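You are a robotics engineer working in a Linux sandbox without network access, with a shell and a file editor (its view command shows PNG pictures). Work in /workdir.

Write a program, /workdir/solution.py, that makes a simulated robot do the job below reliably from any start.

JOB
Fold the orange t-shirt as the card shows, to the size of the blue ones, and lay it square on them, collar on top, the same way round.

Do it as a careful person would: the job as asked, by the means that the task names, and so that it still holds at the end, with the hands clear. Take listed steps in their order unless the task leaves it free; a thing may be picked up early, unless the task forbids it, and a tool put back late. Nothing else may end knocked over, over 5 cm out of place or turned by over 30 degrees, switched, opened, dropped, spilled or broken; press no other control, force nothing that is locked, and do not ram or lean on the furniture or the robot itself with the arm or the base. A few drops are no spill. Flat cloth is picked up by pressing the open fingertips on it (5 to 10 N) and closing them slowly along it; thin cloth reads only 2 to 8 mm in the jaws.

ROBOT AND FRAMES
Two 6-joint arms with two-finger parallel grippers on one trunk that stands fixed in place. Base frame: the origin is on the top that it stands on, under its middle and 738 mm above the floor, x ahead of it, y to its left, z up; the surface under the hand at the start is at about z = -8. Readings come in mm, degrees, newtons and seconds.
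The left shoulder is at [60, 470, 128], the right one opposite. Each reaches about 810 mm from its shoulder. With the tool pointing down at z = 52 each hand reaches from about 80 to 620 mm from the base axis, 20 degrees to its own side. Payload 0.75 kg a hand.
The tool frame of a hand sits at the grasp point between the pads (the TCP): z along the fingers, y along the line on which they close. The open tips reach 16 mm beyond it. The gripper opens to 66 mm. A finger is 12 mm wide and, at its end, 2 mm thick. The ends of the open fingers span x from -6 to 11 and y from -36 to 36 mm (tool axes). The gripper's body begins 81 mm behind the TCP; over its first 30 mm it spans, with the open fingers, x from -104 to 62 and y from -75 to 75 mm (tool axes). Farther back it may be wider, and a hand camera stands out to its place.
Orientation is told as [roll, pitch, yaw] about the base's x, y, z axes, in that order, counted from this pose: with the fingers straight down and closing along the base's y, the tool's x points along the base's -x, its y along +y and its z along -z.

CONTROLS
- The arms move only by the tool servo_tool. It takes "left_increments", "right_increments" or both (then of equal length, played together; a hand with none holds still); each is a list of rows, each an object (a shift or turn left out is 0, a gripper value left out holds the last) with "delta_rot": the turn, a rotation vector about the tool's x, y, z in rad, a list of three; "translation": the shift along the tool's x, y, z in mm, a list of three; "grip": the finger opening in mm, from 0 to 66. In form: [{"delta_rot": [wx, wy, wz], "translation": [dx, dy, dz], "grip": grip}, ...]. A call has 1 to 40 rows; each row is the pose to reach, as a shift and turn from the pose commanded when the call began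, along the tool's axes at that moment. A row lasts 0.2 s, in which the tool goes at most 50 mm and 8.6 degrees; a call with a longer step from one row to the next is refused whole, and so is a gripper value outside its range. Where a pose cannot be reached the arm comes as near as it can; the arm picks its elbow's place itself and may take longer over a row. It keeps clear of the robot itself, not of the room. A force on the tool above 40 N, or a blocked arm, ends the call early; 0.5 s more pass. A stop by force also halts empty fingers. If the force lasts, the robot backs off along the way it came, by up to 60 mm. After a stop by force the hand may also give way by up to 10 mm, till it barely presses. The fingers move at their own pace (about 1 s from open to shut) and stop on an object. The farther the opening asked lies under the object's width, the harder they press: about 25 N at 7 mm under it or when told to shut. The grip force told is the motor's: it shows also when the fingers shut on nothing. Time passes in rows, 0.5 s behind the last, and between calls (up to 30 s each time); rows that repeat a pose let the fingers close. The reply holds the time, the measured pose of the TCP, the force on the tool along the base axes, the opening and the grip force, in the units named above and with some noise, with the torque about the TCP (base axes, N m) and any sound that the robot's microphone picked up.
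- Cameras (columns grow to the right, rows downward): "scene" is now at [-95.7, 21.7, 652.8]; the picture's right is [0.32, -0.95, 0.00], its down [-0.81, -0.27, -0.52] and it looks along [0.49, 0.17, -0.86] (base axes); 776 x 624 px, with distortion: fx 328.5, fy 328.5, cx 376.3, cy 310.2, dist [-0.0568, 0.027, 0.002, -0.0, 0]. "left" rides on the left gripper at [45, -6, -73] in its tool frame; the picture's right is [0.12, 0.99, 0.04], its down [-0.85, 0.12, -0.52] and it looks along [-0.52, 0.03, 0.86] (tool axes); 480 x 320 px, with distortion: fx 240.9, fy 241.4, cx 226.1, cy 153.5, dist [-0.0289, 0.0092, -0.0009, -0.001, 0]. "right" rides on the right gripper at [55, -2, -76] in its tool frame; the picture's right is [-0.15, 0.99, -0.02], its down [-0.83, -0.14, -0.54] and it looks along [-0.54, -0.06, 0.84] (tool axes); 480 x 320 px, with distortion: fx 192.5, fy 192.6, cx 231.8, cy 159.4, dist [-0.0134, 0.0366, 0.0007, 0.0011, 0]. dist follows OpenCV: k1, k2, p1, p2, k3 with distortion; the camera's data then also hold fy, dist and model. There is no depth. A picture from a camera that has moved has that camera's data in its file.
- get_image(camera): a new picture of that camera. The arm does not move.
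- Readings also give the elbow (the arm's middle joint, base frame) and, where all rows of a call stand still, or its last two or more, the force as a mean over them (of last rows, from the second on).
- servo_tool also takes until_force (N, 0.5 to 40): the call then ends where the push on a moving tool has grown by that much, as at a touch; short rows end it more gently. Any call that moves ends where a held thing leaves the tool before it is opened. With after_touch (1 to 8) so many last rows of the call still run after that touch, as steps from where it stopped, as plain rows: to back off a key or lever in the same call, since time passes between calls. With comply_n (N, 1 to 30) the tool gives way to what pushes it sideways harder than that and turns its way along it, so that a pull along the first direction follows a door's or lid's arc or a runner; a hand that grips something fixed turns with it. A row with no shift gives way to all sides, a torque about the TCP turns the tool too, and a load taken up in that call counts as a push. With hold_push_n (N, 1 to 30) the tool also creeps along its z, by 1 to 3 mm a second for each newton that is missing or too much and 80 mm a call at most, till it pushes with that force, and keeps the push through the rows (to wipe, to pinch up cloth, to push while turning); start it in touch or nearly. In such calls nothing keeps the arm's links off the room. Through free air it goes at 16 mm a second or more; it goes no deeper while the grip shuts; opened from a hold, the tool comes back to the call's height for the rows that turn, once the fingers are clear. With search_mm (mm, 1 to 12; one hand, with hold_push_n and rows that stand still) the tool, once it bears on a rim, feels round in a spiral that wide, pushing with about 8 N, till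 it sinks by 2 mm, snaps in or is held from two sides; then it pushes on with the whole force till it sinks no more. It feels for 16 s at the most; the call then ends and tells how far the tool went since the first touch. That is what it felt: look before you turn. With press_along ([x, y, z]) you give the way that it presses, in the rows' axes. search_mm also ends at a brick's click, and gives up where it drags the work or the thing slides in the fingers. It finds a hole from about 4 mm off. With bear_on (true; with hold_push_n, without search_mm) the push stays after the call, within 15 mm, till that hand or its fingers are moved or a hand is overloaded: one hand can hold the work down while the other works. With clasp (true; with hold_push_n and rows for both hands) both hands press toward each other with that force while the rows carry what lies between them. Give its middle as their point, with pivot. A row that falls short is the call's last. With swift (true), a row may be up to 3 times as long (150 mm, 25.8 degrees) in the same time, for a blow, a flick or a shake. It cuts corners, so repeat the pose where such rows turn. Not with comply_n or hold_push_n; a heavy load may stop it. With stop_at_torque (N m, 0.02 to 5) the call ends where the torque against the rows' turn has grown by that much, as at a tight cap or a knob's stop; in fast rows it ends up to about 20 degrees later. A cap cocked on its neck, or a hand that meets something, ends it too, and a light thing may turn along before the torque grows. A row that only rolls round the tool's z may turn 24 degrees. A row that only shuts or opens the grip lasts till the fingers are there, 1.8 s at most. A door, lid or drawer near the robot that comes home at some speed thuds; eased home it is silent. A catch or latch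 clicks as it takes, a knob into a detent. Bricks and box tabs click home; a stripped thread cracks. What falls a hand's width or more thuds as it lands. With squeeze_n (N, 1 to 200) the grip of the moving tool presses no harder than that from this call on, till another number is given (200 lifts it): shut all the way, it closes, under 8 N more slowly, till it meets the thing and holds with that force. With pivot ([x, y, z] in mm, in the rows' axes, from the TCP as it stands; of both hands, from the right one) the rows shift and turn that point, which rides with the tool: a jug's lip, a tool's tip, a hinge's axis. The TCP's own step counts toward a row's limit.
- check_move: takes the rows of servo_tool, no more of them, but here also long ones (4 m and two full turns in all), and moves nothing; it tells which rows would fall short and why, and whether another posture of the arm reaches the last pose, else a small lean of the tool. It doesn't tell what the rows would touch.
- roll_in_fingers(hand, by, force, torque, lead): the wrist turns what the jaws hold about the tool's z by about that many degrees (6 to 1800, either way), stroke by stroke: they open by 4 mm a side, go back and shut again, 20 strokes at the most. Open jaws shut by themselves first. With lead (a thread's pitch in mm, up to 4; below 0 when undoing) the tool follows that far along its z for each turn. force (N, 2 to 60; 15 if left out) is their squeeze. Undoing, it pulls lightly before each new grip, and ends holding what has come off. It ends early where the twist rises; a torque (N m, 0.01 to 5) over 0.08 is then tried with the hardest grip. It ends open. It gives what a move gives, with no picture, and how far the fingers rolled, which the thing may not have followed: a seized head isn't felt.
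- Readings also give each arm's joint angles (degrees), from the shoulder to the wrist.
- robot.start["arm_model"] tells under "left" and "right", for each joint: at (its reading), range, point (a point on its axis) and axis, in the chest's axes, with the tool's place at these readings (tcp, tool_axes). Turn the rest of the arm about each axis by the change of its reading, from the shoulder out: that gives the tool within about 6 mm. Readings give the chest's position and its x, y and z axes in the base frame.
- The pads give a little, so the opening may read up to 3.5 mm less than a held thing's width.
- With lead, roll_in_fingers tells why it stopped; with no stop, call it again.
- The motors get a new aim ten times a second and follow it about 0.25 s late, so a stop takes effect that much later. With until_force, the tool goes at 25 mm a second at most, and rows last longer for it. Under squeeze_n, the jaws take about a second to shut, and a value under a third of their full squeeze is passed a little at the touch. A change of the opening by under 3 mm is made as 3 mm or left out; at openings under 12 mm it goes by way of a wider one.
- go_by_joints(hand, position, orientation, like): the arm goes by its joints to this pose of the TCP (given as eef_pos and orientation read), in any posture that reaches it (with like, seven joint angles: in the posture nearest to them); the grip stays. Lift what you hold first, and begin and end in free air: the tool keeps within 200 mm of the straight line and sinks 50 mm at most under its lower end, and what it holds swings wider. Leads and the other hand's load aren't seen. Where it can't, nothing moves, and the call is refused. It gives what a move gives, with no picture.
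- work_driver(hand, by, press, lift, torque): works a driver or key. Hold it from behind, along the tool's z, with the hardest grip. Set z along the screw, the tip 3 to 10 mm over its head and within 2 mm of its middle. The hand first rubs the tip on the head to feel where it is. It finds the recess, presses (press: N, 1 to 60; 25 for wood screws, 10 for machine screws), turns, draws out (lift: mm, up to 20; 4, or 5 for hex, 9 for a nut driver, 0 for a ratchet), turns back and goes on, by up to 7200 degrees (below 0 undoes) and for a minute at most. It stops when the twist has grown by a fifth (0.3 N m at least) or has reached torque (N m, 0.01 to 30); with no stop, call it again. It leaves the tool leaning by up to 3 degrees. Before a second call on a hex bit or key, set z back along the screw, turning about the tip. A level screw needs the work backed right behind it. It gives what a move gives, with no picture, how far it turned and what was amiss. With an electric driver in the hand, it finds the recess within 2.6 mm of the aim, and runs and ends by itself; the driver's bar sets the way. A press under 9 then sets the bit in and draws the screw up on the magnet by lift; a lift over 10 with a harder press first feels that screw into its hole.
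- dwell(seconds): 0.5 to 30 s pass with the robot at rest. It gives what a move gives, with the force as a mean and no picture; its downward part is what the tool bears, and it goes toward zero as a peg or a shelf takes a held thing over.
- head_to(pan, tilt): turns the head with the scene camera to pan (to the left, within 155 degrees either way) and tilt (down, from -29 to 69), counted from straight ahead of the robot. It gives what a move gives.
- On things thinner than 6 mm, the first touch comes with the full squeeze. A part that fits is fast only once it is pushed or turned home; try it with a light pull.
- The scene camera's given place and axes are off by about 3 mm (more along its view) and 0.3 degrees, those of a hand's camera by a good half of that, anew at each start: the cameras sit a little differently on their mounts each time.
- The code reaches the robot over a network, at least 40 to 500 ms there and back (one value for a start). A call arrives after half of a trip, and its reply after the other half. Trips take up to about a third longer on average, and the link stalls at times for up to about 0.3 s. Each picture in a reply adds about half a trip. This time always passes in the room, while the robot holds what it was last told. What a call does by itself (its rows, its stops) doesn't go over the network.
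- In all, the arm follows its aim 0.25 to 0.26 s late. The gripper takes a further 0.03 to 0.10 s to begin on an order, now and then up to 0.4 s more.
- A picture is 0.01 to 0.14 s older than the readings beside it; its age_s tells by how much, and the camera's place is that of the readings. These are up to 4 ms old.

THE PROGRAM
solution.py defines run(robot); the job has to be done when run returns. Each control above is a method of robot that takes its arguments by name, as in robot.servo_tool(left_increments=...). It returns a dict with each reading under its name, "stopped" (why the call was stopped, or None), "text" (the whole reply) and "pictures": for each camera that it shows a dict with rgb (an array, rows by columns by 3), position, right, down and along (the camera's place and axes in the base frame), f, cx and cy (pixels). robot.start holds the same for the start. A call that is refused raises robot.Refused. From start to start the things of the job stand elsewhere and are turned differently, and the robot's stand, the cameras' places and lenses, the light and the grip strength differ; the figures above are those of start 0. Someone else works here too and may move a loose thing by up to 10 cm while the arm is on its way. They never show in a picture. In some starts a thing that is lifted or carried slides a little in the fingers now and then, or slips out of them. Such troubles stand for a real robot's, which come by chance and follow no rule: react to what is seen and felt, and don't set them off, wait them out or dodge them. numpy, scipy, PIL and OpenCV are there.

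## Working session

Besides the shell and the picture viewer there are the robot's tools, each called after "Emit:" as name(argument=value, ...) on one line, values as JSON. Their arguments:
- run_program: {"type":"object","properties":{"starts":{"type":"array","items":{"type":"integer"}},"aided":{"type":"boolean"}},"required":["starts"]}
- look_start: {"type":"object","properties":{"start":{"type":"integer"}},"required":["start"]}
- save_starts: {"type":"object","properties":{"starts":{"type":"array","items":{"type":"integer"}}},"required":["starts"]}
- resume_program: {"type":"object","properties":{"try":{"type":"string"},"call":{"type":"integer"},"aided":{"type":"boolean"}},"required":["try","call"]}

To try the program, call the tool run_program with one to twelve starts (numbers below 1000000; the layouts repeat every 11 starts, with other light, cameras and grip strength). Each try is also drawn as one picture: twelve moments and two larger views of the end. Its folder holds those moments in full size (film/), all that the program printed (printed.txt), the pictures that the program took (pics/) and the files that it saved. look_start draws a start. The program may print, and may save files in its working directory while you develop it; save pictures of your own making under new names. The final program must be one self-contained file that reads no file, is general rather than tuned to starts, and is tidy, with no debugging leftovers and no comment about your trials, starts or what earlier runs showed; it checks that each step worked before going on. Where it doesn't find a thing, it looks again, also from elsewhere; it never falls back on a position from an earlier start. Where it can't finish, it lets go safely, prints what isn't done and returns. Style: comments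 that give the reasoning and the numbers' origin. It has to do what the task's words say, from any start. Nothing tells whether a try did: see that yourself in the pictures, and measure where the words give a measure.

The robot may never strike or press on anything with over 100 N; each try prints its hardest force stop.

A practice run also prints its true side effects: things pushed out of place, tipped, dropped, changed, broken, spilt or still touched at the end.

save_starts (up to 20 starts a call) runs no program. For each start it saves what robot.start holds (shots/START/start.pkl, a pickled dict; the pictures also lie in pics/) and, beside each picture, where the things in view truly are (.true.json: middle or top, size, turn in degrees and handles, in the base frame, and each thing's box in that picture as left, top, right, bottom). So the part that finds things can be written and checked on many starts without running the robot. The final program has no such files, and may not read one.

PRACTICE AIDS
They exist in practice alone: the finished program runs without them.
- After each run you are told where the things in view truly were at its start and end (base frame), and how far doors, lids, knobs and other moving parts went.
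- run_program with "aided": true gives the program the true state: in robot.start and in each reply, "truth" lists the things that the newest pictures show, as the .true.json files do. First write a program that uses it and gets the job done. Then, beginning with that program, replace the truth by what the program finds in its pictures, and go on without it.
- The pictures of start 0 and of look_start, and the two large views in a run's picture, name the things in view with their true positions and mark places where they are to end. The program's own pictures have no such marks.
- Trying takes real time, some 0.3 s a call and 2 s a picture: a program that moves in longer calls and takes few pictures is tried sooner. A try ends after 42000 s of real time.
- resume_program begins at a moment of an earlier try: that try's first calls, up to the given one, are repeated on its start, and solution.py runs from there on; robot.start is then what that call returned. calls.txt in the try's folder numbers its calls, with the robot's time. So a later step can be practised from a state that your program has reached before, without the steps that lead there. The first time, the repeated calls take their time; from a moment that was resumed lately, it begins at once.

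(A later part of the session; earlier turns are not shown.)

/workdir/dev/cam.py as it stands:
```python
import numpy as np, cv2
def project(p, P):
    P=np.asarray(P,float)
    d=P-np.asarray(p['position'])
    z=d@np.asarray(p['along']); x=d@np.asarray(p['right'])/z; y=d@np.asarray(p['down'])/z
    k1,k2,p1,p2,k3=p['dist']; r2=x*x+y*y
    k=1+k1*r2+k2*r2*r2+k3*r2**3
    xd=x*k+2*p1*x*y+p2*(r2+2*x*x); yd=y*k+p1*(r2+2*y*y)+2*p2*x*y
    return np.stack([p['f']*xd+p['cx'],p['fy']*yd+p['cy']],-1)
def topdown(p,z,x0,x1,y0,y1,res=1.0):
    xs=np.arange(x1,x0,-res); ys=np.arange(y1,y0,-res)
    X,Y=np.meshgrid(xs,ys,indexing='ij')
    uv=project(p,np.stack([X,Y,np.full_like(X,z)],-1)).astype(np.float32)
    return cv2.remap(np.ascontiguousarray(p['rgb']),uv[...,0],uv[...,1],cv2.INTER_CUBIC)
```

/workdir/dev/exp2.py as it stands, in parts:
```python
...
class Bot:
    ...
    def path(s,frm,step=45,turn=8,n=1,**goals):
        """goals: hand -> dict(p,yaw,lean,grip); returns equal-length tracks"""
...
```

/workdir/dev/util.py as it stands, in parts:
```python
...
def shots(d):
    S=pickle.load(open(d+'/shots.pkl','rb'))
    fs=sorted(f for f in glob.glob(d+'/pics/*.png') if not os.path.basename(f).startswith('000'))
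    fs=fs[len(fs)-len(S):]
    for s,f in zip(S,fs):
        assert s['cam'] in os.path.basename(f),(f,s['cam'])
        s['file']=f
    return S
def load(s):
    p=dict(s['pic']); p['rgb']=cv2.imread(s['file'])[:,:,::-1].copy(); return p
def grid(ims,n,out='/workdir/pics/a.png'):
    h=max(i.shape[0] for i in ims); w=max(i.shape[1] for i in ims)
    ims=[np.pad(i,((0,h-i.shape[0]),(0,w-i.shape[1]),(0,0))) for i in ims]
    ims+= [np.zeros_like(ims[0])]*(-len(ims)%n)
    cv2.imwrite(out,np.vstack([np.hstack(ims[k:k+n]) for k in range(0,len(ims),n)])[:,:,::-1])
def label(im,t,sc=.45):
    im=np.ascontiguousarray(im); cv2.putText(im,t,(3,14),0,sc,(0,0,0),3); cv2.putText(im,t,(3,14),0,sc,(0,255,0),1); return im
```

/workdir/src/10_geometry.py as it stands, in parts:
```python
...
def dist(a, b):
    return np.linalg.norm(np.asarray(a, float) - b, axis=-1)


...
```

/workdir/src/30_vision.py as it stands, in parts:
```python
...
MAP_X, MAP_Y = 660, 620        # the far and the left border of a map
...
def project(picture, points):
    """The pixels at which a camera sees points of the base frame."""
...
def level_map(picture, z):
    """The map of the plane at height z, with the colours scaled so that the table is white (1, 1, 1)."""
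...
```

View /workdir/pics/a1.png

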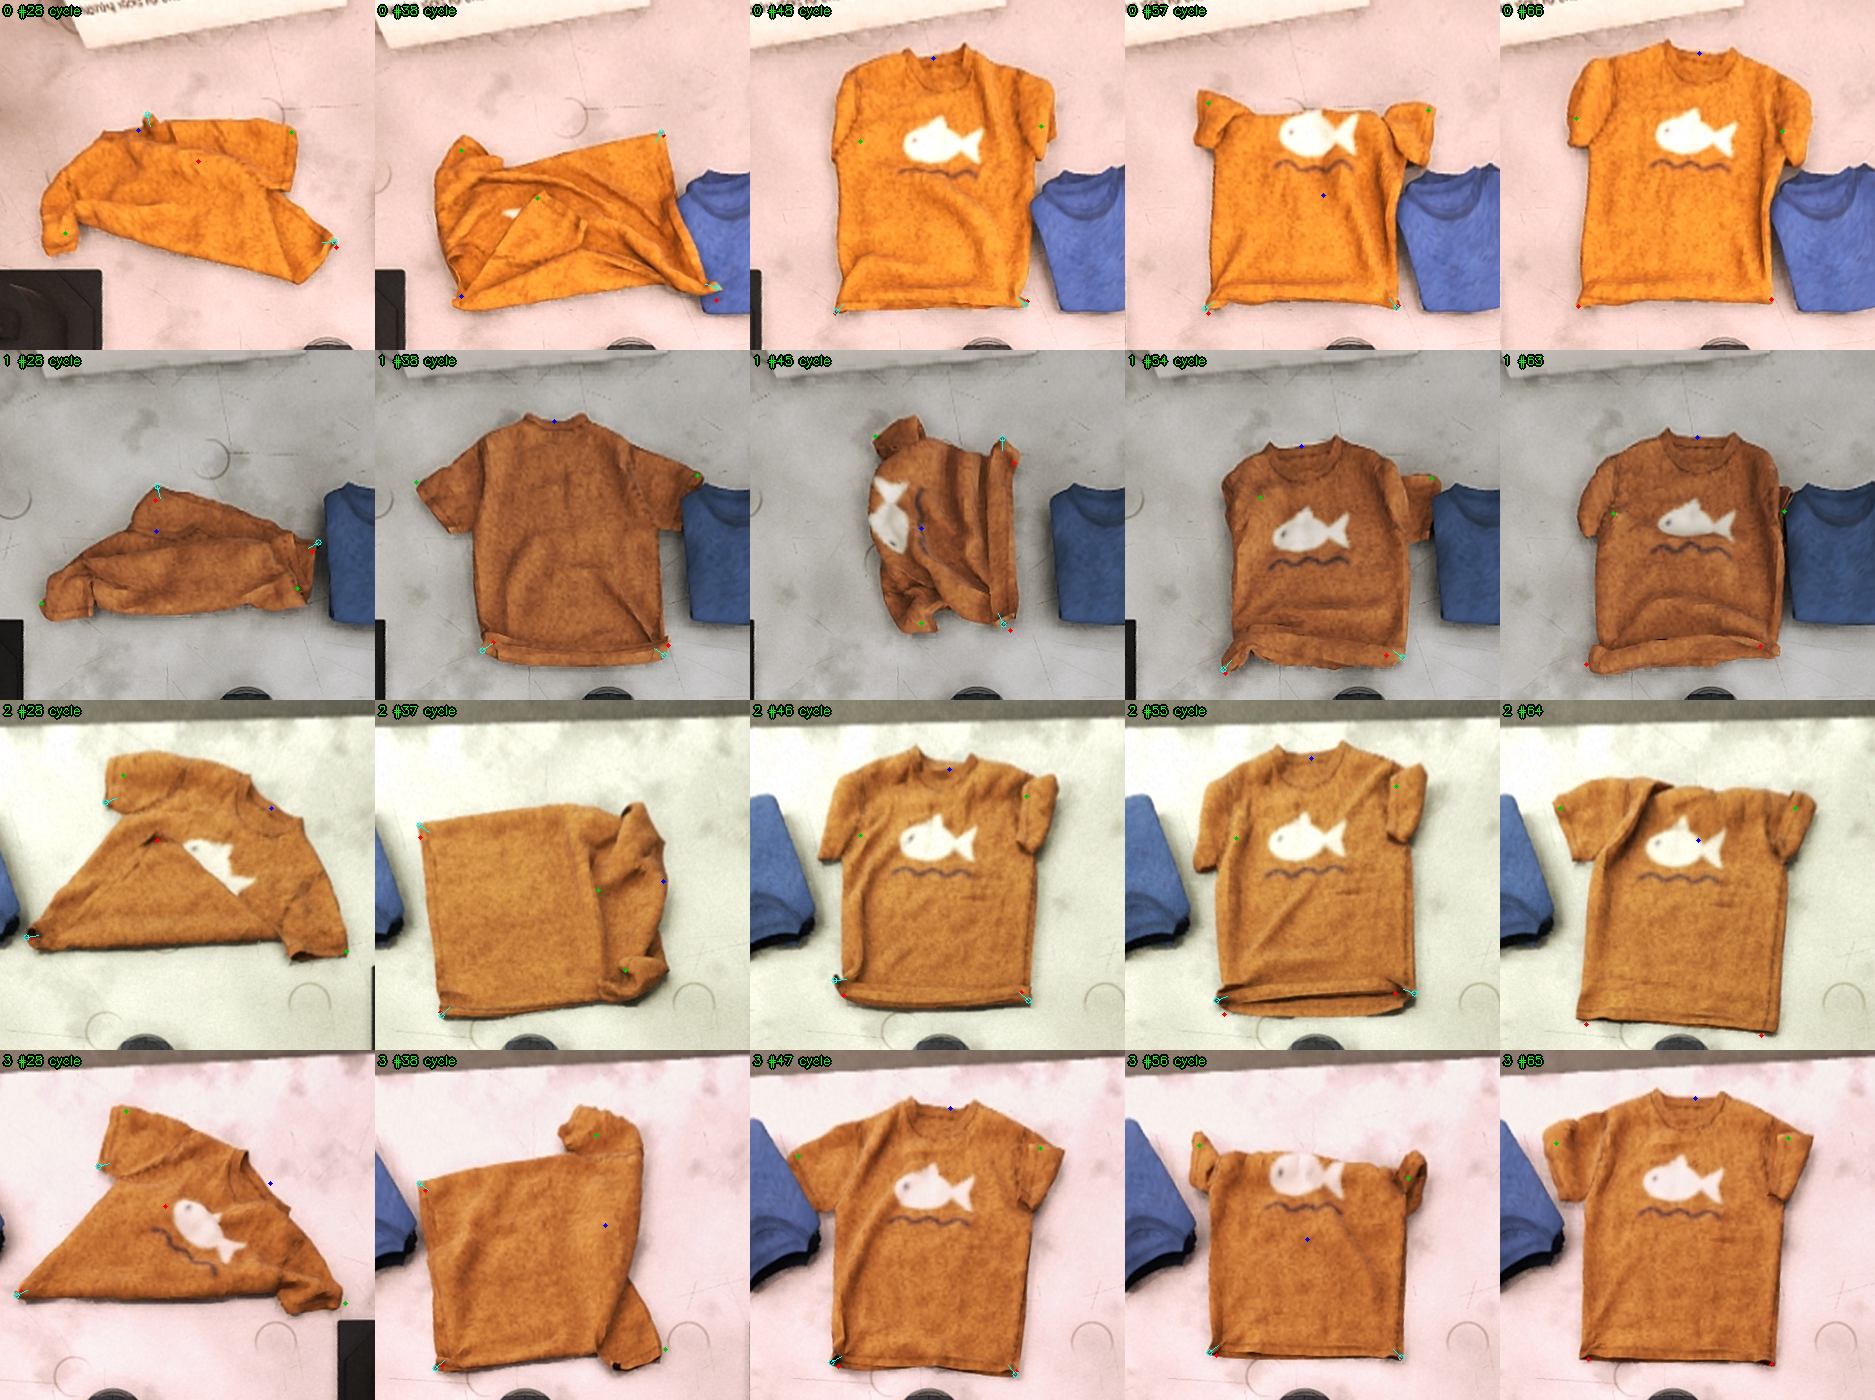

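View /workdir/pics/a2.png

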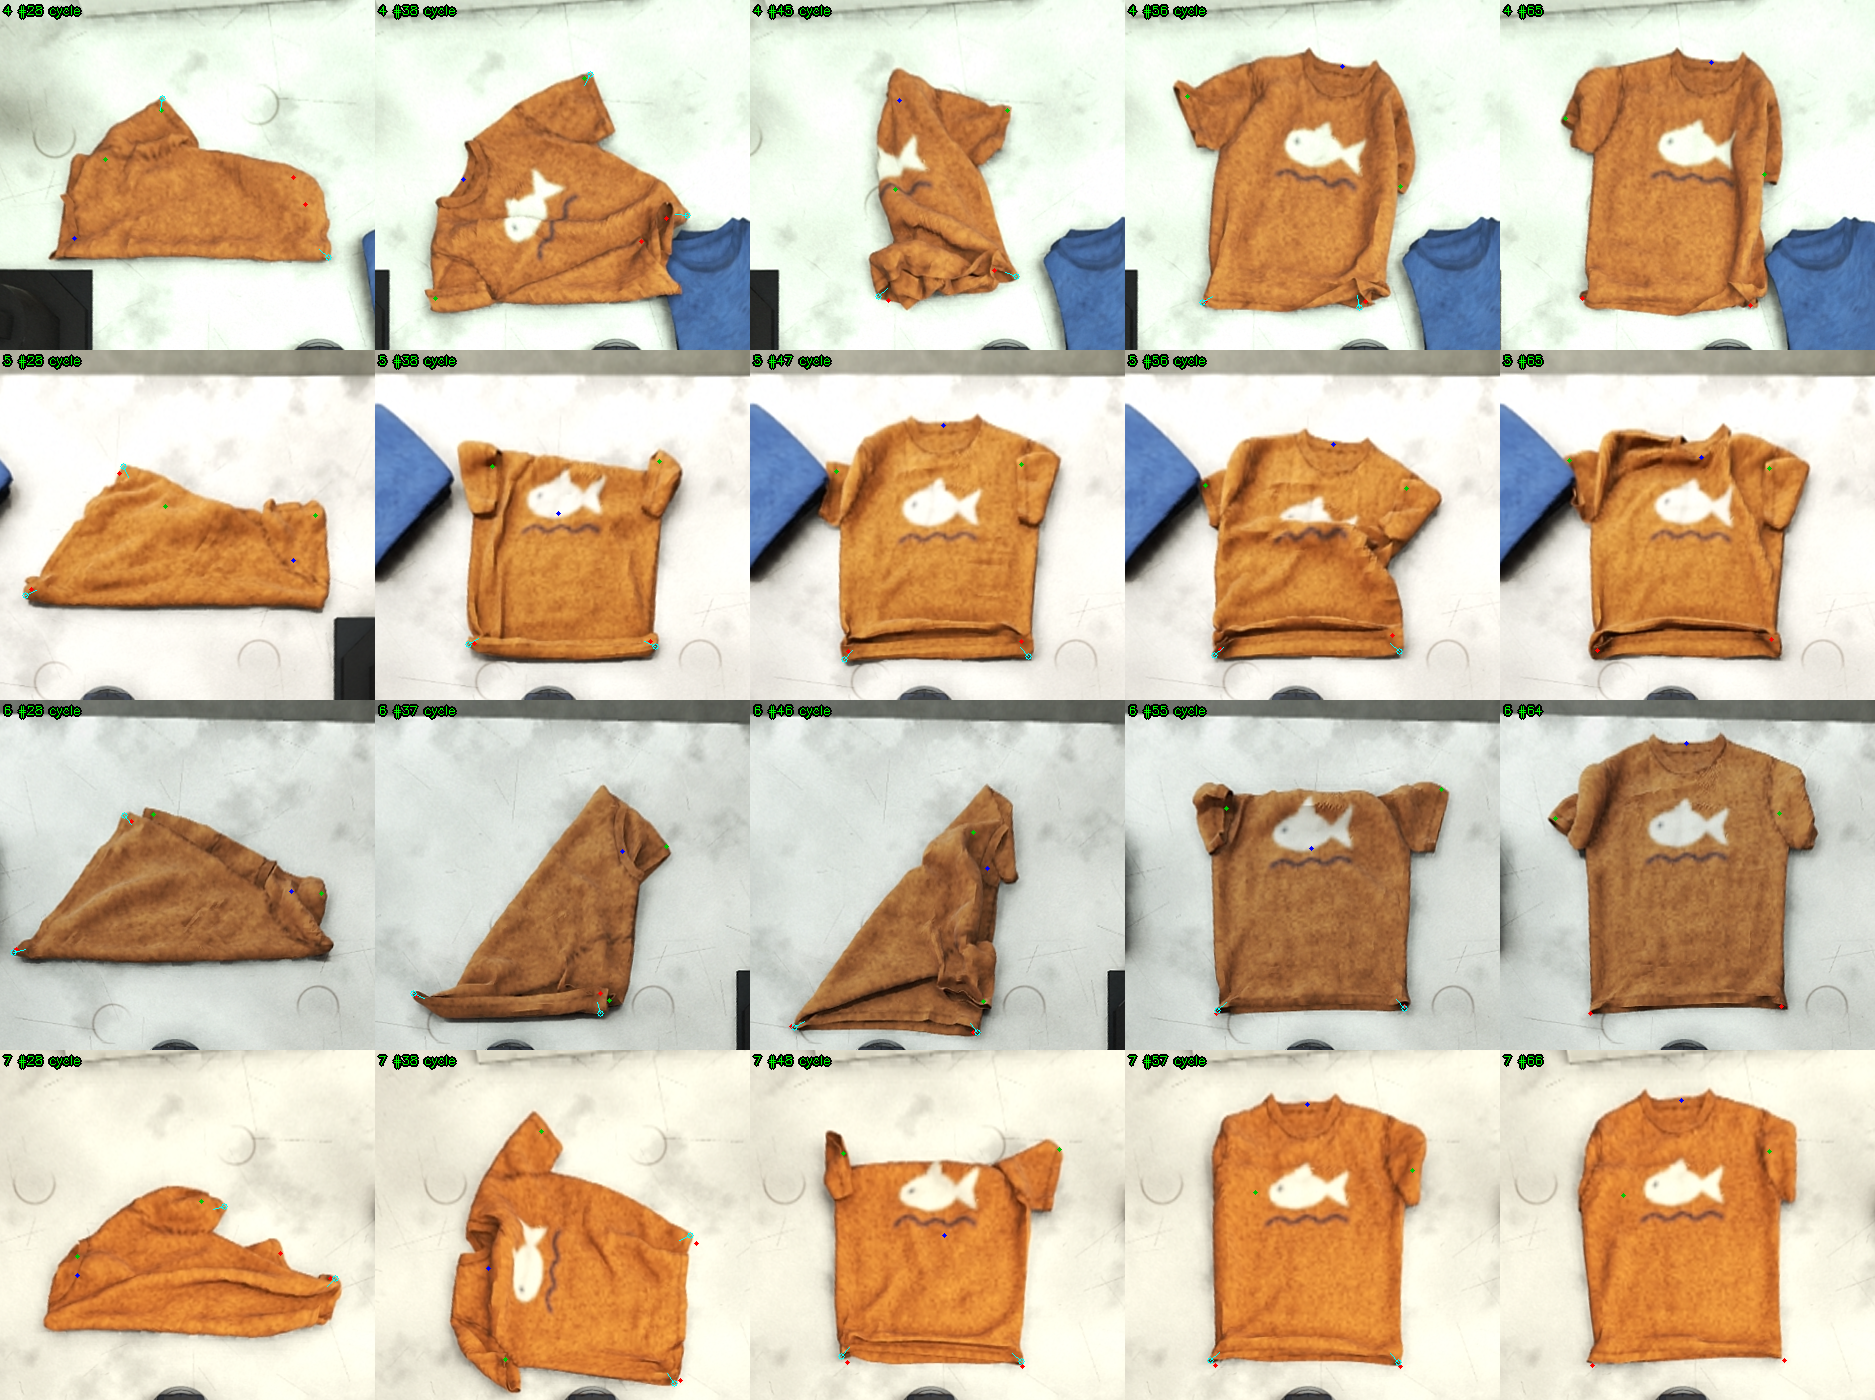

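View /workdir/pics/a3.png

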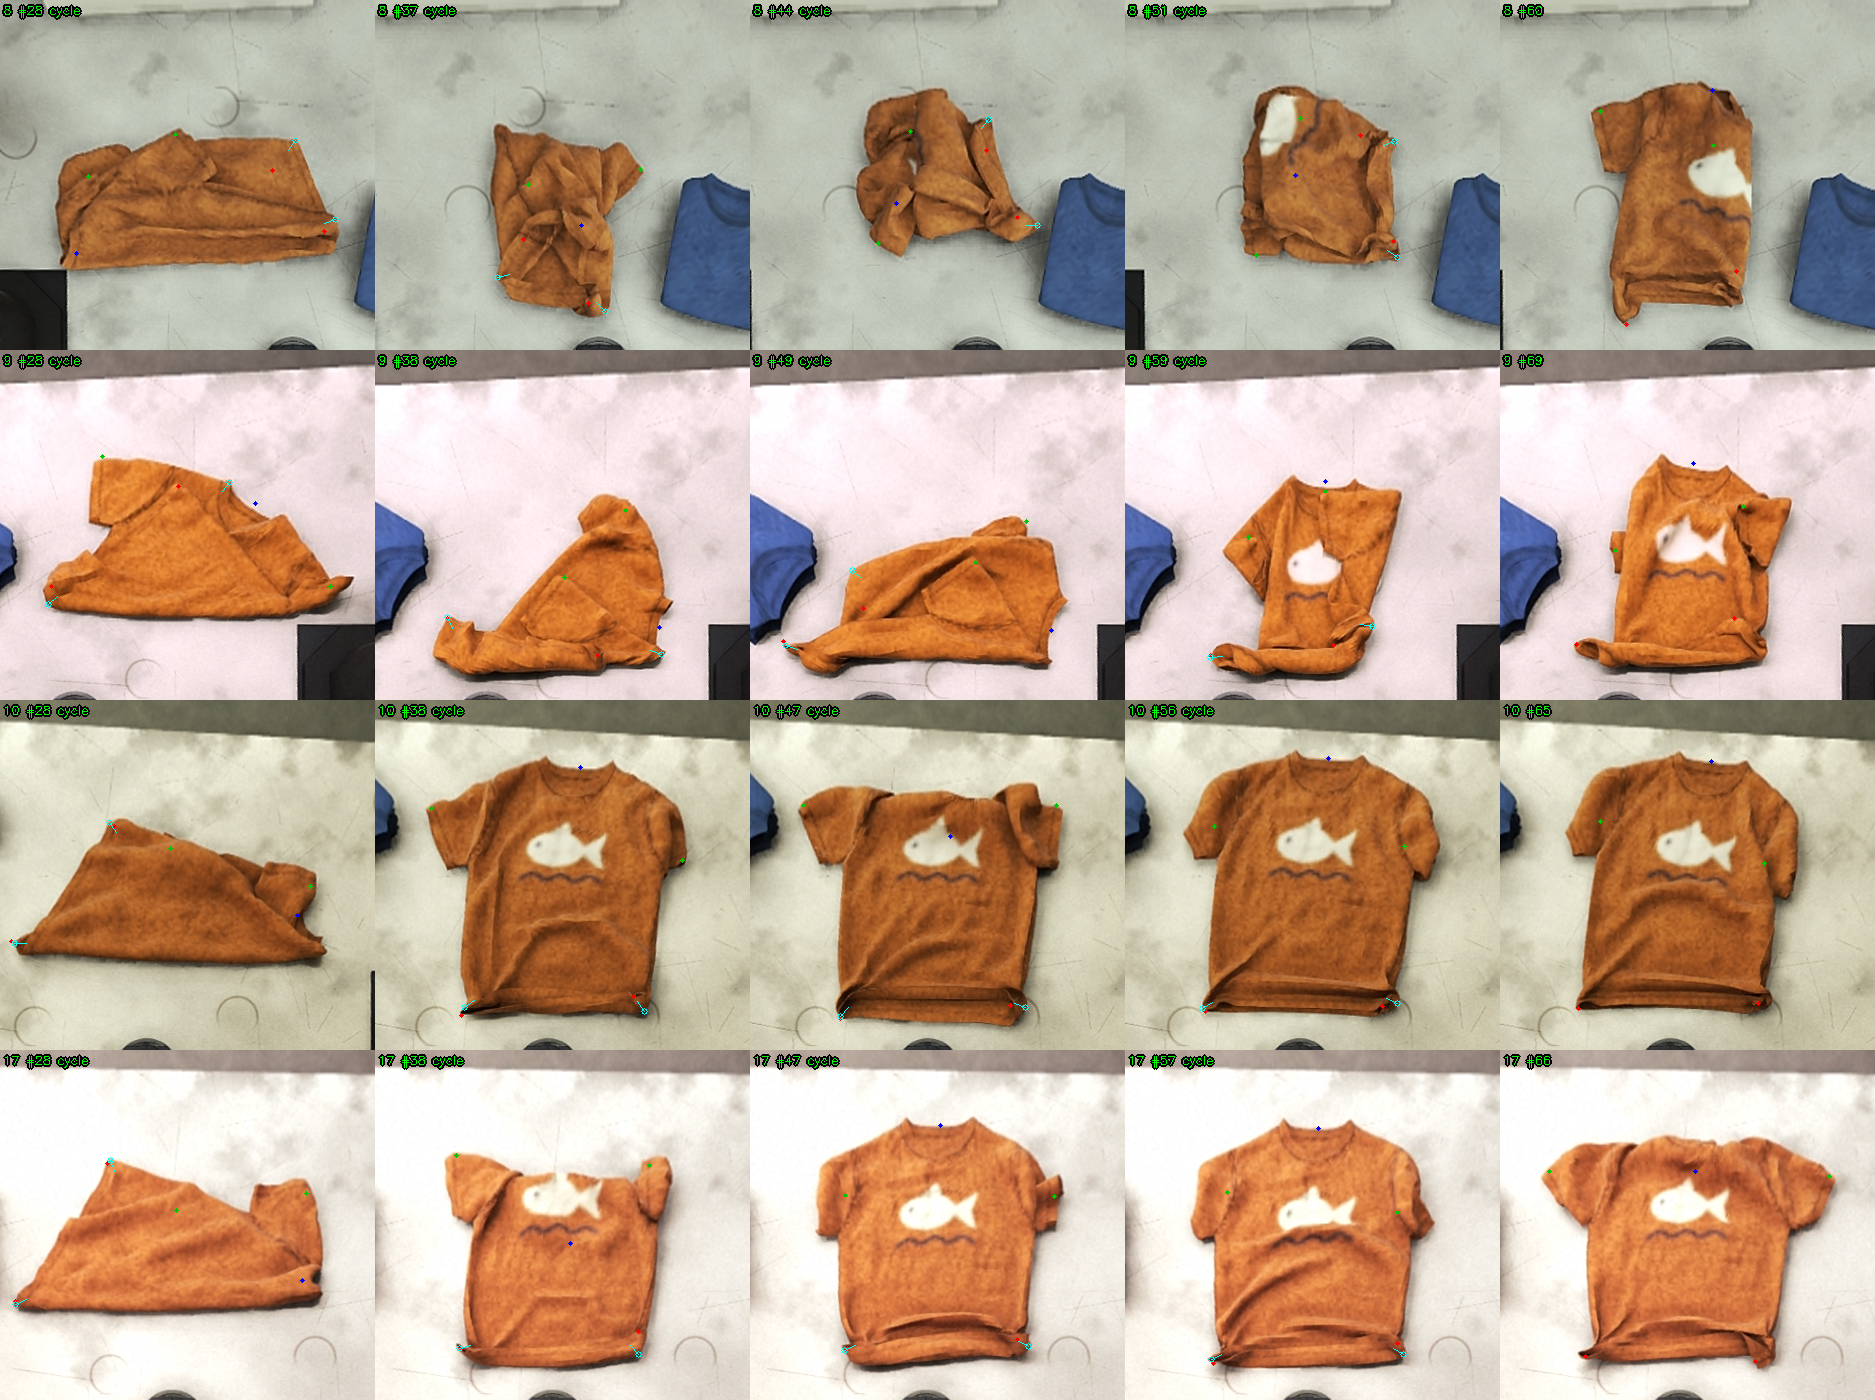

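```bash
cd /workdir && cat > /tmp/v.py <<'E'
import sys; sys.path.insert(0,'/workdir/dev')
from util import *
ims=[]
for st,ns in ((5,[0,1]),(17,[0,1]),(1,[0]),(10,[0]),(3,[1,3]),(0,[1]),(2,[1]),(7,[1]),(6,[0])):
    S=[s for s in shots(f'runs/009_start{st}') if s['tag']=='cycle' and s['st']['left'][2]>300]
    for n in ns:
        s=S[n]; p=load(s)
        # vertical plane view
        x=380; yc=s['yc']
        c=project(p,np.array([x,yc,330.])); r=130*p['f']/360
        im=cv2.resize(cv2.getRectSubPix(p['rgb'],(int(2.4*r),int(2*r)),(float(c[0]),float(c[1]+10))),(480,400),interpolation=cv2.INTER_CUBIC)
        ims.append(label(im,f"{st} #{s['n']} yaw {s['st']['left'][3]:.0f} {s['st']['right'][3]:.0f}"))
        print(st,s['n'],s['st']['left'][:3],s['st']['right'][:3],np.array(s['T']['own_corners']).astype(int).tolist())
grid(ims,4)
E
python3 /tmp/v.py
```

```text
5 34 [380. 128. 450.] [ 380. -172.  450.] [[378, 121, 437], [392, -172, 436], [411, -152, 111], [438, 106, 139]]
5 43 [380. 128. 450.] [ 380. -172.  450.] [[377, 125, 433], [379, -168, 450], [420, -146, 164], [441, 124, 161]]
17 34 [380. 150. 450.] [ 380. -150.  450.] [[385, 152, 440], [398, -137, 427], [399, -135, 113], [338, 151, 123]]
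17 43 [380.  146.6 450. ] [ 380.  -146.6  450. ] [[361, 165, 457], [377, -143, 448], [429, -144, 160], [372, 151, 171]]
1 34 [380. 197. 450.] [ 380. -103.  450.] [[384, -102, 439], [389, 174, 437], [391, 196, 104], [382, -94, 106]]
10 34 [380. 150. 450.] [ 380. -150.  450.] [[396, 150, 445], [385, -140, 436], [321, -195, 99], [405, 158, 111]]
3 43 [380. 150. 450.] [ 380. -150.  450.] [[377, 153, 453], [376, -140, 443], [398, -137, 105], [401, 169, 97]]
3 61 [380. 150. 450.] [ 380. -150.  450.] [[378, 148, 433], [369, -153, 453], [431, -138, 101], [427, 171, 117]]
0 44 [380. 230. 450.] [380. -70. 450.] [[363, 218, 434], [379, -76, 438], [356, -72, 127], [355, 229, 145]]
2 42 [380.  161.1 450. ] [ 380.  -161.1  450. ] [[389, 171, 450], [387, -145, 426], [445, -118, 107], [321, 137, 116]]
7 44 [380.  147.9 450. ] [ 380.  -147.9  450. ] [[355, 148, 448], [359, -143, 432], [350, -165, 120], [433, 148, 135]]
6 33 [380. 150. 450.] [ 380. -150.  450.] [[387, 156, 446], [392, -149, 441], [371, -206, 118], [378, -139, 417]]
```

View /workdir/pics/a.png

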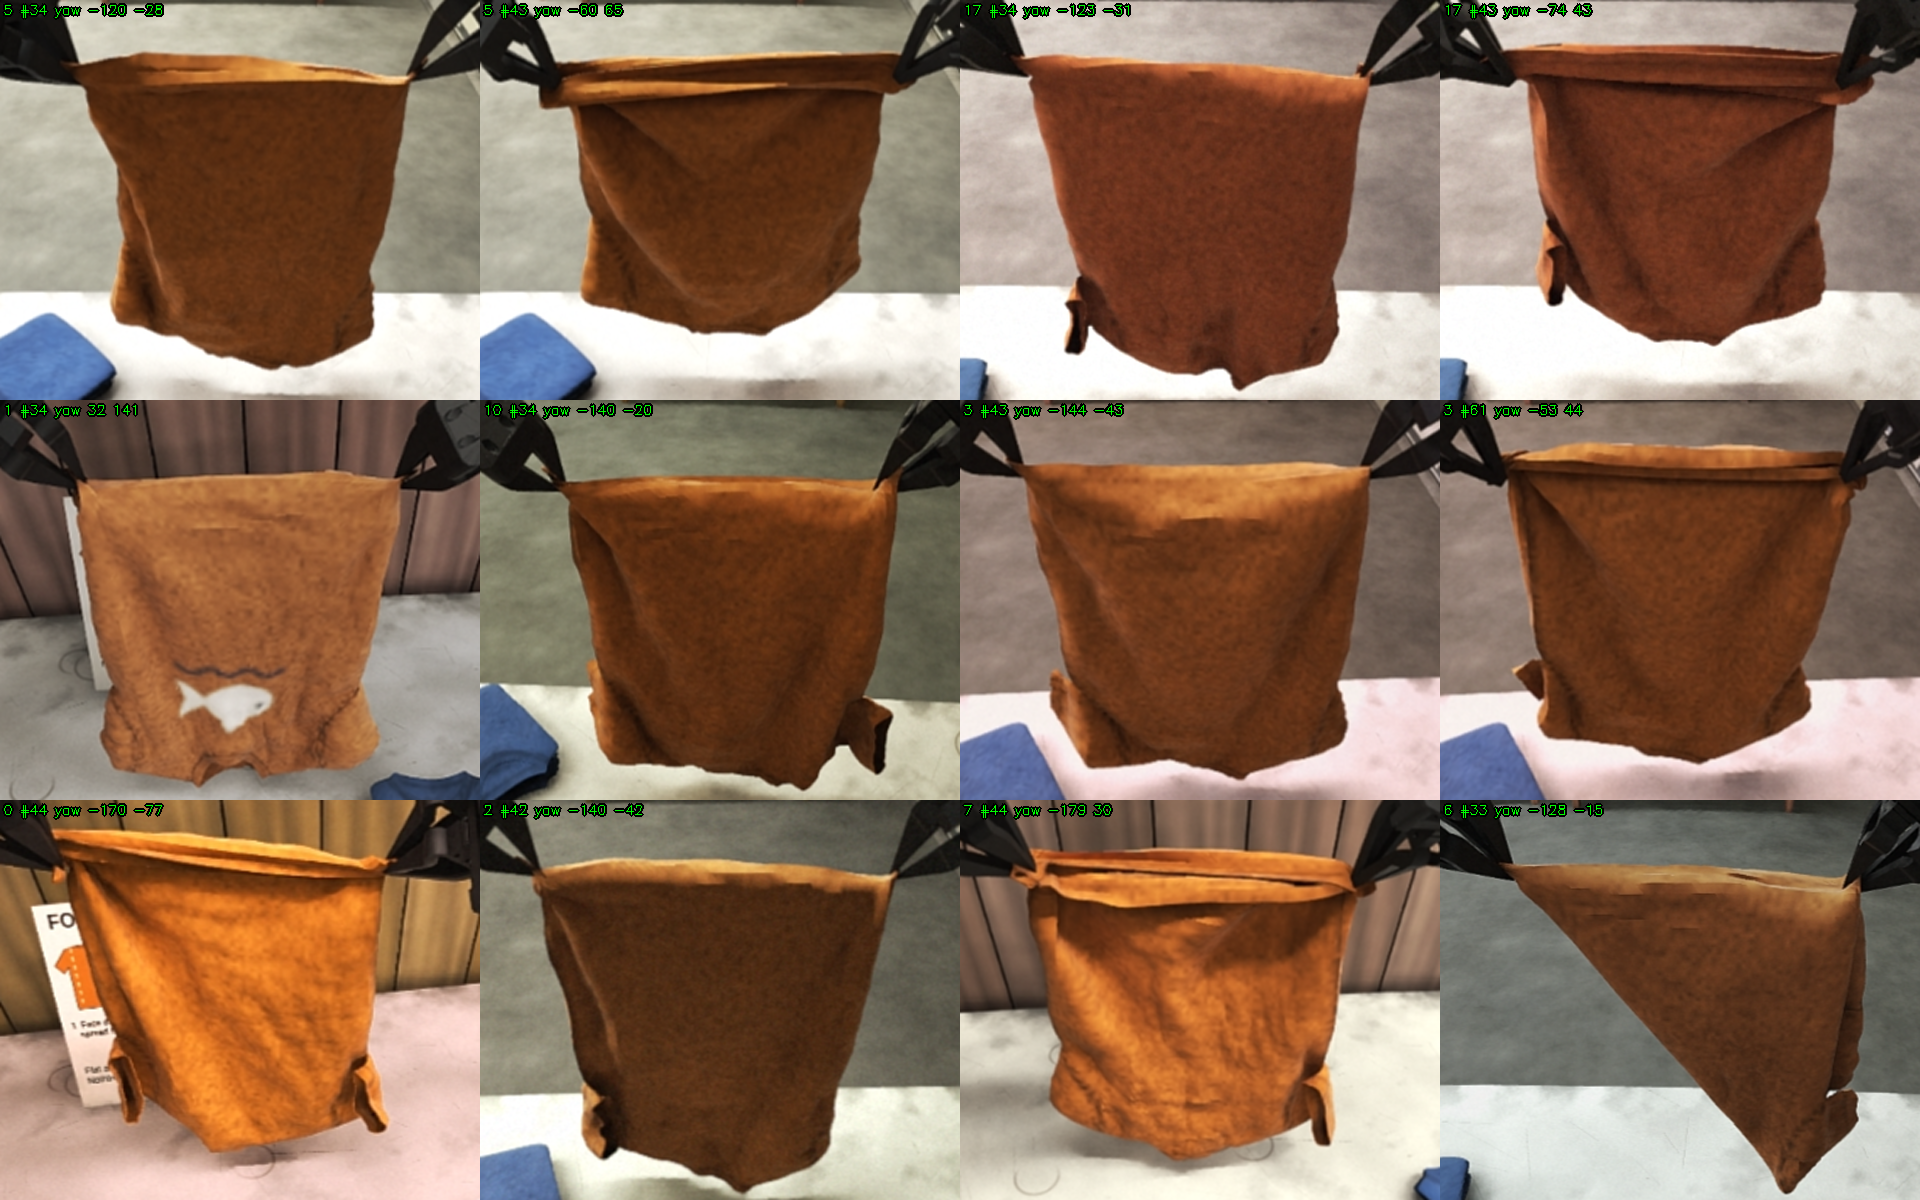

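```bash
cd /workdir && cat > dev/lib.py <<'E'
import sys,glob; sys.path.insert(0,'/workdir/dev')
from util import *
import util as U
for f in sorted(glob.glob('/workdir/src/*.py')): exec(compile(open(f).read(),f,'exec'))
def crop(img,c,r,sc=1.0):
    r=np.broadcast_to(r,2)
    im=cv2.getRectSubPix(np.ascontiguousarray(img),(int(2*r[1]),int(2*r[0])),(float(MAP_Y-c[1]-.5),float(MAP_X-c[0]-.5)))
    im=cv2.resize(im,None,fx=sc,fy=sc,interpolation=cv2.INTER_AREA if sc<1 else cv2.INTER_CUBIC)
    return im,(lambda q:(int(round((c[1]+r[1]-q[1])*sc)),int(round((c[0]+r[0]-q[0])*sc))))
def u8(col): return np.clip(col*215,0,255).astype(np.uint8)
def poly(im,f,pts,col,closed=True): cv2.polylines(im,[np.array([f(q) for q in pts],np.int32)],closed,col,1,cv2.LINE_AA)
E
cat > /tmp/v.py <<'E'
import sys; sys.path.insert(0,'/workdir/dev')
from lib import *
ims=[]
for st in list(range(11))+[17]:
    S=shots(f'runs/009_start{st}'); s=S[0]; p=load(s); B=s['B']; z=S[1]['z']
    if st==0: print(B); print(s['T'])
    C=np.array(B['corners']); print(st,round(z,1),B['top_z'],np.round([dist(C[i,:2],C[i-1,:2]) for i in range(4)]),C[:,:2].astype(int).tolist(), S[1]['job']['floor'])
    im,f=crop(u8(level_map(p,B['top_z']-4)*1.3),B['centre'],160,1.3)
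    poly(im,f,C,(255,0,0)); ims.append(label(im,str(st)))
grid(ims,4)
for r in ('004','005','006'):
    for d in sorted(glob.glob(f'runs/{r}_*'))[:2]: print(d,[x.split('/')[-1] for x in sorted(glob.glob(d+'/pics/*.png'))])
E
python3 /tmp/v.py
```

```text
{'name': 'folded blue t-shirt', 'centre': [224.0, -185.0, 21.0], 'corners': [[107.0, -121.0, 22.0], [113.0, -261.0, 22.0], [316.0, -274.0, 28.0], [309.0, -89.0, 29.0]], 'top_z': 32.0}
{'name': 'orange t-shirt', 'centre': [190.0, 219.0, 20.0], 'corners': [[135.0, 300.0, -2.0], [95.0, 166.0, -7.0], [209.0, 118.0, -6.0], [278.0, 263.0, 27.0]], 'top_z': 83.0, 'own_corners': [[198.0, 168.0, -7.0], [168.0, 226.0, -7.0], [128.0, 282.0, -7.0], [256.0, 182.0, -7.0]], 'lies_open': 0.2, 'neck': [175.0, 274.0, 13.0]}
0 -7.7 32.0 [205. 140. 203. 185.] [[107, -121], [113, -261], [316, -274], [309, -89]] {'left': np.float64(-5.799098341796983), 'right': np.float64(-9.599293295263031)}
1 -2.6 38.0 [204. 139. 204. 186.] [[147, -147], [149, -286], [352, -305], [349, -119]] {'left': np.float64(-1.6997563069054795), 'right': np.float64(-3.5991227098481904)}
2 -7.4 34.0 [186. 205. 140. 204.] [[239, 188], [426, 271], [385, 405], [185, 366]] {'left': np.float64(-7.299780675958829), 'right': np.float64(-7.599951261262319)}
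3 -7.9 34.0 [186. 204. 139. 203.] [[302, 162], [470, 278], [405, 401], [216, 327]] {'left': np.float64(-6.999585722492782), 'right': np.float64(-8.799756306905486)}
4 -1.9 38.0 [186. 205. 140. 204.] [[210, -63], [11, -112], [28, -251], [232, -248]] {'left': np.float64(-1.4987815469985293), 'right': np.float64(-2.299951261262324)}
5 -10.0 31.0 [204. 139. 204. 186.] [[391, 148], [488, 247], [359, 405], [229, 272]] {'left': np.float64(-9.098416017136898), 'right': np.float64(-10.899780675958828)}
6 -4.8 36.0 [186. 205. 140. 204.] [[208, 289], [410, 321], [405, 461], [201, 475]] {'left': np.float64(-5.1993664005672535), 'right': np.float64(-4.399756306905482)}
7 -6.7 34.0 [186. 204. 140. 204.] [[347, -311], [178, -426], [242, -550], [432, -476]] {'left': np.float64(-7.398416017136897), 'right': np.float64(-6.099098341796983)}
8 -1.1 39.0 [205. 140. 203. 186.] [[92, -106], [59, -242], [250, -312], [295, -132]] {'left': np.float64(-1.8993907690267413), 'right': np.float64(-0.29939076902674167)}
9 -2.2 37.0 [185. 204. 139. 204.] [[296, 91], [385, 275], [268, 350], [140, 191]] {'left': np.float64(-2.399610091286318), 'right': np.float64(-1.9996100912863177)}
10 -2.3 38.0 [186. 204. 140. 203.] [[416, 234], [552, 386], [460, 491], [294, 374]] {'left': np.float64(-1.5996100912863174), 'right': np.float64(-3.0993664005672503)}
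17 -4.7 36.0 [186. 205. 140. 203.] [[208, 289], [410, 321], [405, 461], [202, 475]] {'left': np.float64(-5.199098341796979), 'right': np.float64(-4.299780675958832)}
runs/004_start0 ['000_left.png', '000_right.png', '000_scene.png', '004_scene.png', '006_scene.png', '012_scene.png']
runs/004_start10 ['000_left.png', '000_right.png', '000_scene.png', '004_scene.png', '006_scene.png', '012_scene.png']
runs/005_start4 ['000_left.png', '000_right.png', '000_scene.png', '004_scene.png', '006_scene.png', '015_scene.png', '016_left.png', '019_left.png', '022_scene.png', '031_scene.png', '033_scene.png', '035_scene.png', '037_scene.png', '039_scene.png', '041_scene.png', '043_scene.png', '047_scene.png', '056_scene.png', '057_right.png', '060_right.png', '063_scene.png', '072_scene.png', '074_scene.png', '076_scene.png', '078_scene.png', '080_scene.png', '082_scene.png', '084_scene.png']
runs/005_start6 ['000_left.png', '000_right.png', '000_scene.png', '004_scene.png', '006_scene.png', '015_scene.png', '016_left.png', '019_left.png', '022_scene.png', '031_scene.png', '033_scene.png', '035_scene.png', '037_scene.png', '039_scene.png', '041_scene.png', '043_scene.png', '045_scene.png', '047_scene.png', '049_scene.png', '051_scene.png', '055_scene.png', '064_scene.png', '065_right.png', '068_right.png', '071_scene.png', '080_scene.png', '082_scene.png', '084_scene.png', '086_scene.png', '088_scene.png', '090_scene.png', '092_scene.png', '094_scene.png', '096_scene.png', '098_scene.png', '100_scene.png']
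runs/006_start0 ['000_left.png', '000_right.png', '000_scene.png', '004_scene.png', '010_scene.png', '012_scene.png', '016_right.png', '020_scene.png', '022_scene.png', '026_left.png', '028_scene.png', '030_scene.png', '034_scene.png', '039_scene.png', '041_scene.png', '043_scene.png', '047_scene.png']
runs/006_start1 ['000_left.png', '000_right.png', '000_scene.png', '004_scene.png', '011_scene.png', '013_scene.png', '017_right.png', '022_scene.png', '024_scene.png', '028_left.png', '030_scene.png', '032_scene.png', '036_scene.png', '041_scene.png', '043_scene.png', '045_scene.png', '049_scene.png']
```

View /workdir/pics/a.png

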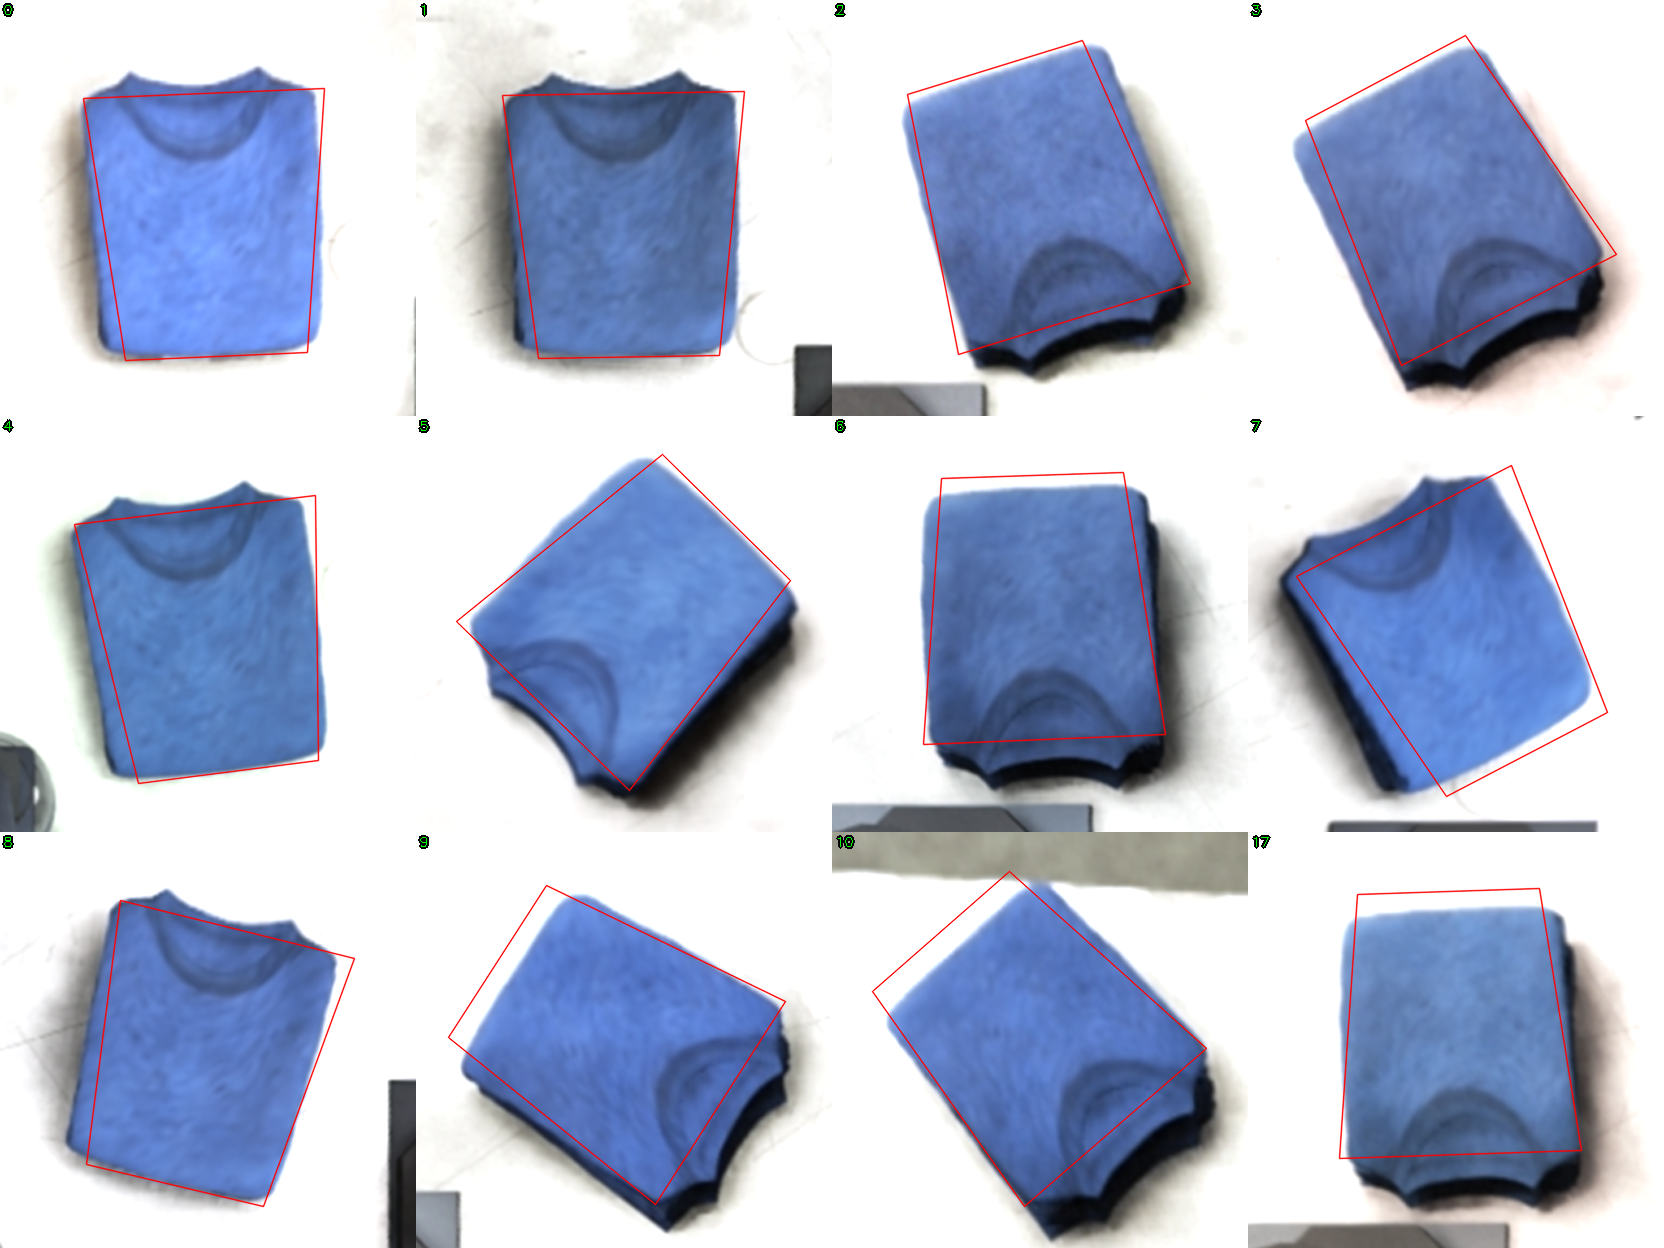

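```bash
cd /workdir && cat > /tmp/v.py <<'E'
import sys; sys.path.insert(0,'/workdir/dev')
from lib import *
ims=[]
for st in list(range(11))+[17]:
    S=shots(f'runs/006_start{st}')
    s=[s for s in S if s['cam']!='scene'][st%2]; p=load(s)
    ims.append(label(cv2.resize(p['rgb'],None,fx=.8,fy=.8),f"{st} {s['cam']}"))
    if st<2: print({k:v for k,v in s.items() if k not in('T','B')})
grid(ims,4)
E
python3 /tmp/v.py
```

```text
{'tag': '', 'cam': 'right', 'pic': {'position': array([332.2, -70.1,  88. ]), 'right': array([-1. ,  0.1,  0. ]), 'down': array([0.1, 0.8, 0.5]), 'along': array([ 0. ,  0.5, -0.9]), 'f': 192.5, 'cx': 231.8, 'cy': 159.4, 'fy': 192.6, 'dist': array([-0.,  0.,  0.,  0.,  0.]), 'model': 'radial', 'age_s': 0.021}, 'st': {'left': array([330., 200.,  60., -45.,  10.,   0.]), 'right': array([330.2, -14. ,  13.3,  93.1,   0. ,   0. ])}, 'read': {'stopped': None, 'time_s': 35.8, 'left_eef_pos': [328.8, 202.3, 74.1], 'left_orientation': [-0.1, -10.0, -45.3], 'left_ft_force': [-0.4, -1.1, 3.5], 'left_wrist_torque': [-0.26, -0.17, 0.0], 'left_opening': 4.6, 'left_grip_force': 25.2, 'left_joint angles': [44.8, 5.0, 0.0, 115.2, 0.3, 49.9, -0.8], 'left_elbow': [121.1, 410.1, 422.0], 'right_eef_pos': [325.9, -18.6, 10.4], 'right_orientation': [1.3, 1.5, 93.1], 'right_ft_force': [-1.8, -3.0, -4.4], 'right_wrist_torque': [0.25, -0.04, -0.04], 'right_opening': 3.8, 'right_grip_force': 25.1, 'right_joint angles': [59.4, 42.7, 0.0, 66.3, 0.3, 72.9, -33.8], 'right_elbow': [185.9, -257.1, 308.0], "right joints allow a turn about the tool's z of": [210.0, -140.0], 'chest position': [-0.1, -0.2, 128.1], 'chest axes': [[1.0, 0.0, 0.0], [0.0, 1.0, 0.0], [0.0, 0.0, 1.0]], 'head pan, tilt': [0.0, 54.0]}, 'file': 'runs/006_start0/pics/016_right.png'}
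{'tag': '', 'cam': 'left', 'pic': {'position': array([292.7, 296.5, 101.9]), 'right': array([1. , 0.2, 0.1]), 'down': array([ 0.2, -0.8,  0.5]), 'along': array([ 0.2, -0.5, -0.8]), 'f': 215.3, 'cx': 247.2, 'cy': 155.7, 'fy': 214.6, 'dist': array([-0.,  0., -0.,  0.,  0.]), 'model': 'radial', 'age_s': 0.016}, 'st': {'left': array([310.6, 240.7,  22.6, -77.6,   0. ,   0. ]), 'right': array([300. , -90. , 251.9,  65.6,  20. ,   0. ])}, 'read': {'stopped': None, 'time_s': 64.8, 'left_eef_pos': [303.8, 246.0, 26.9], 'left_orientation': [-0.9, 1.7, -77.8], 'left_ft_force': [0.5, -1.5, -6.5], 'left_wrist_torque': [-0.19, -0.11, 0.03], 'left_opening': 4.2, 'left_grip_force': 8.7, 'left_joint angles': [42.7, 8.8, 0.0, 120.2, -0.3, 52.9, -34.9], 'left_elbow': [136.9, 399.1, 414.8], 'right_eef_pos': [295.8, -91.9, 254.9], 'right_orientation': [-2.6, -18.4, 65.9], 'right_ft_force': [6.6, 11.4, 3.2], 'right_wrist_torque': [0.3, -0.05, 0.0], 'right_opening': 3.8, 'right_grip_force': 7.7, 'right_joint angles': [58.1, 4.5, 0.0, 81.3, -0.1, 75.7, -7.4], 'right_elbow': [104.1, -399.1, 422.0], "left joints allow a turn about the tool's z of": [140.0, -210.0], 'chest position': [0.0, 0.0, 127.8], 'chest axes': [[1.0, 0.0, 0.0], [0.0, 1.0, 0.0], [0.0, 0.0, 1.0]], 'head pan, tilt': [0.0, 54.1]}, 'file': 'runs/006_start1/pics/028_left.png'}Traceback (most recent call last):
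  File "/tmp/v.py", line 6, in <module>
    s=[s for s in S if s['cam']!='scene'][st%2]; p=load(s)
      ~~~~~~~~~~~~~~~~~~~~~~~~~~~~~~~~~~~^^^^^^
IndexError: list index out of range
```

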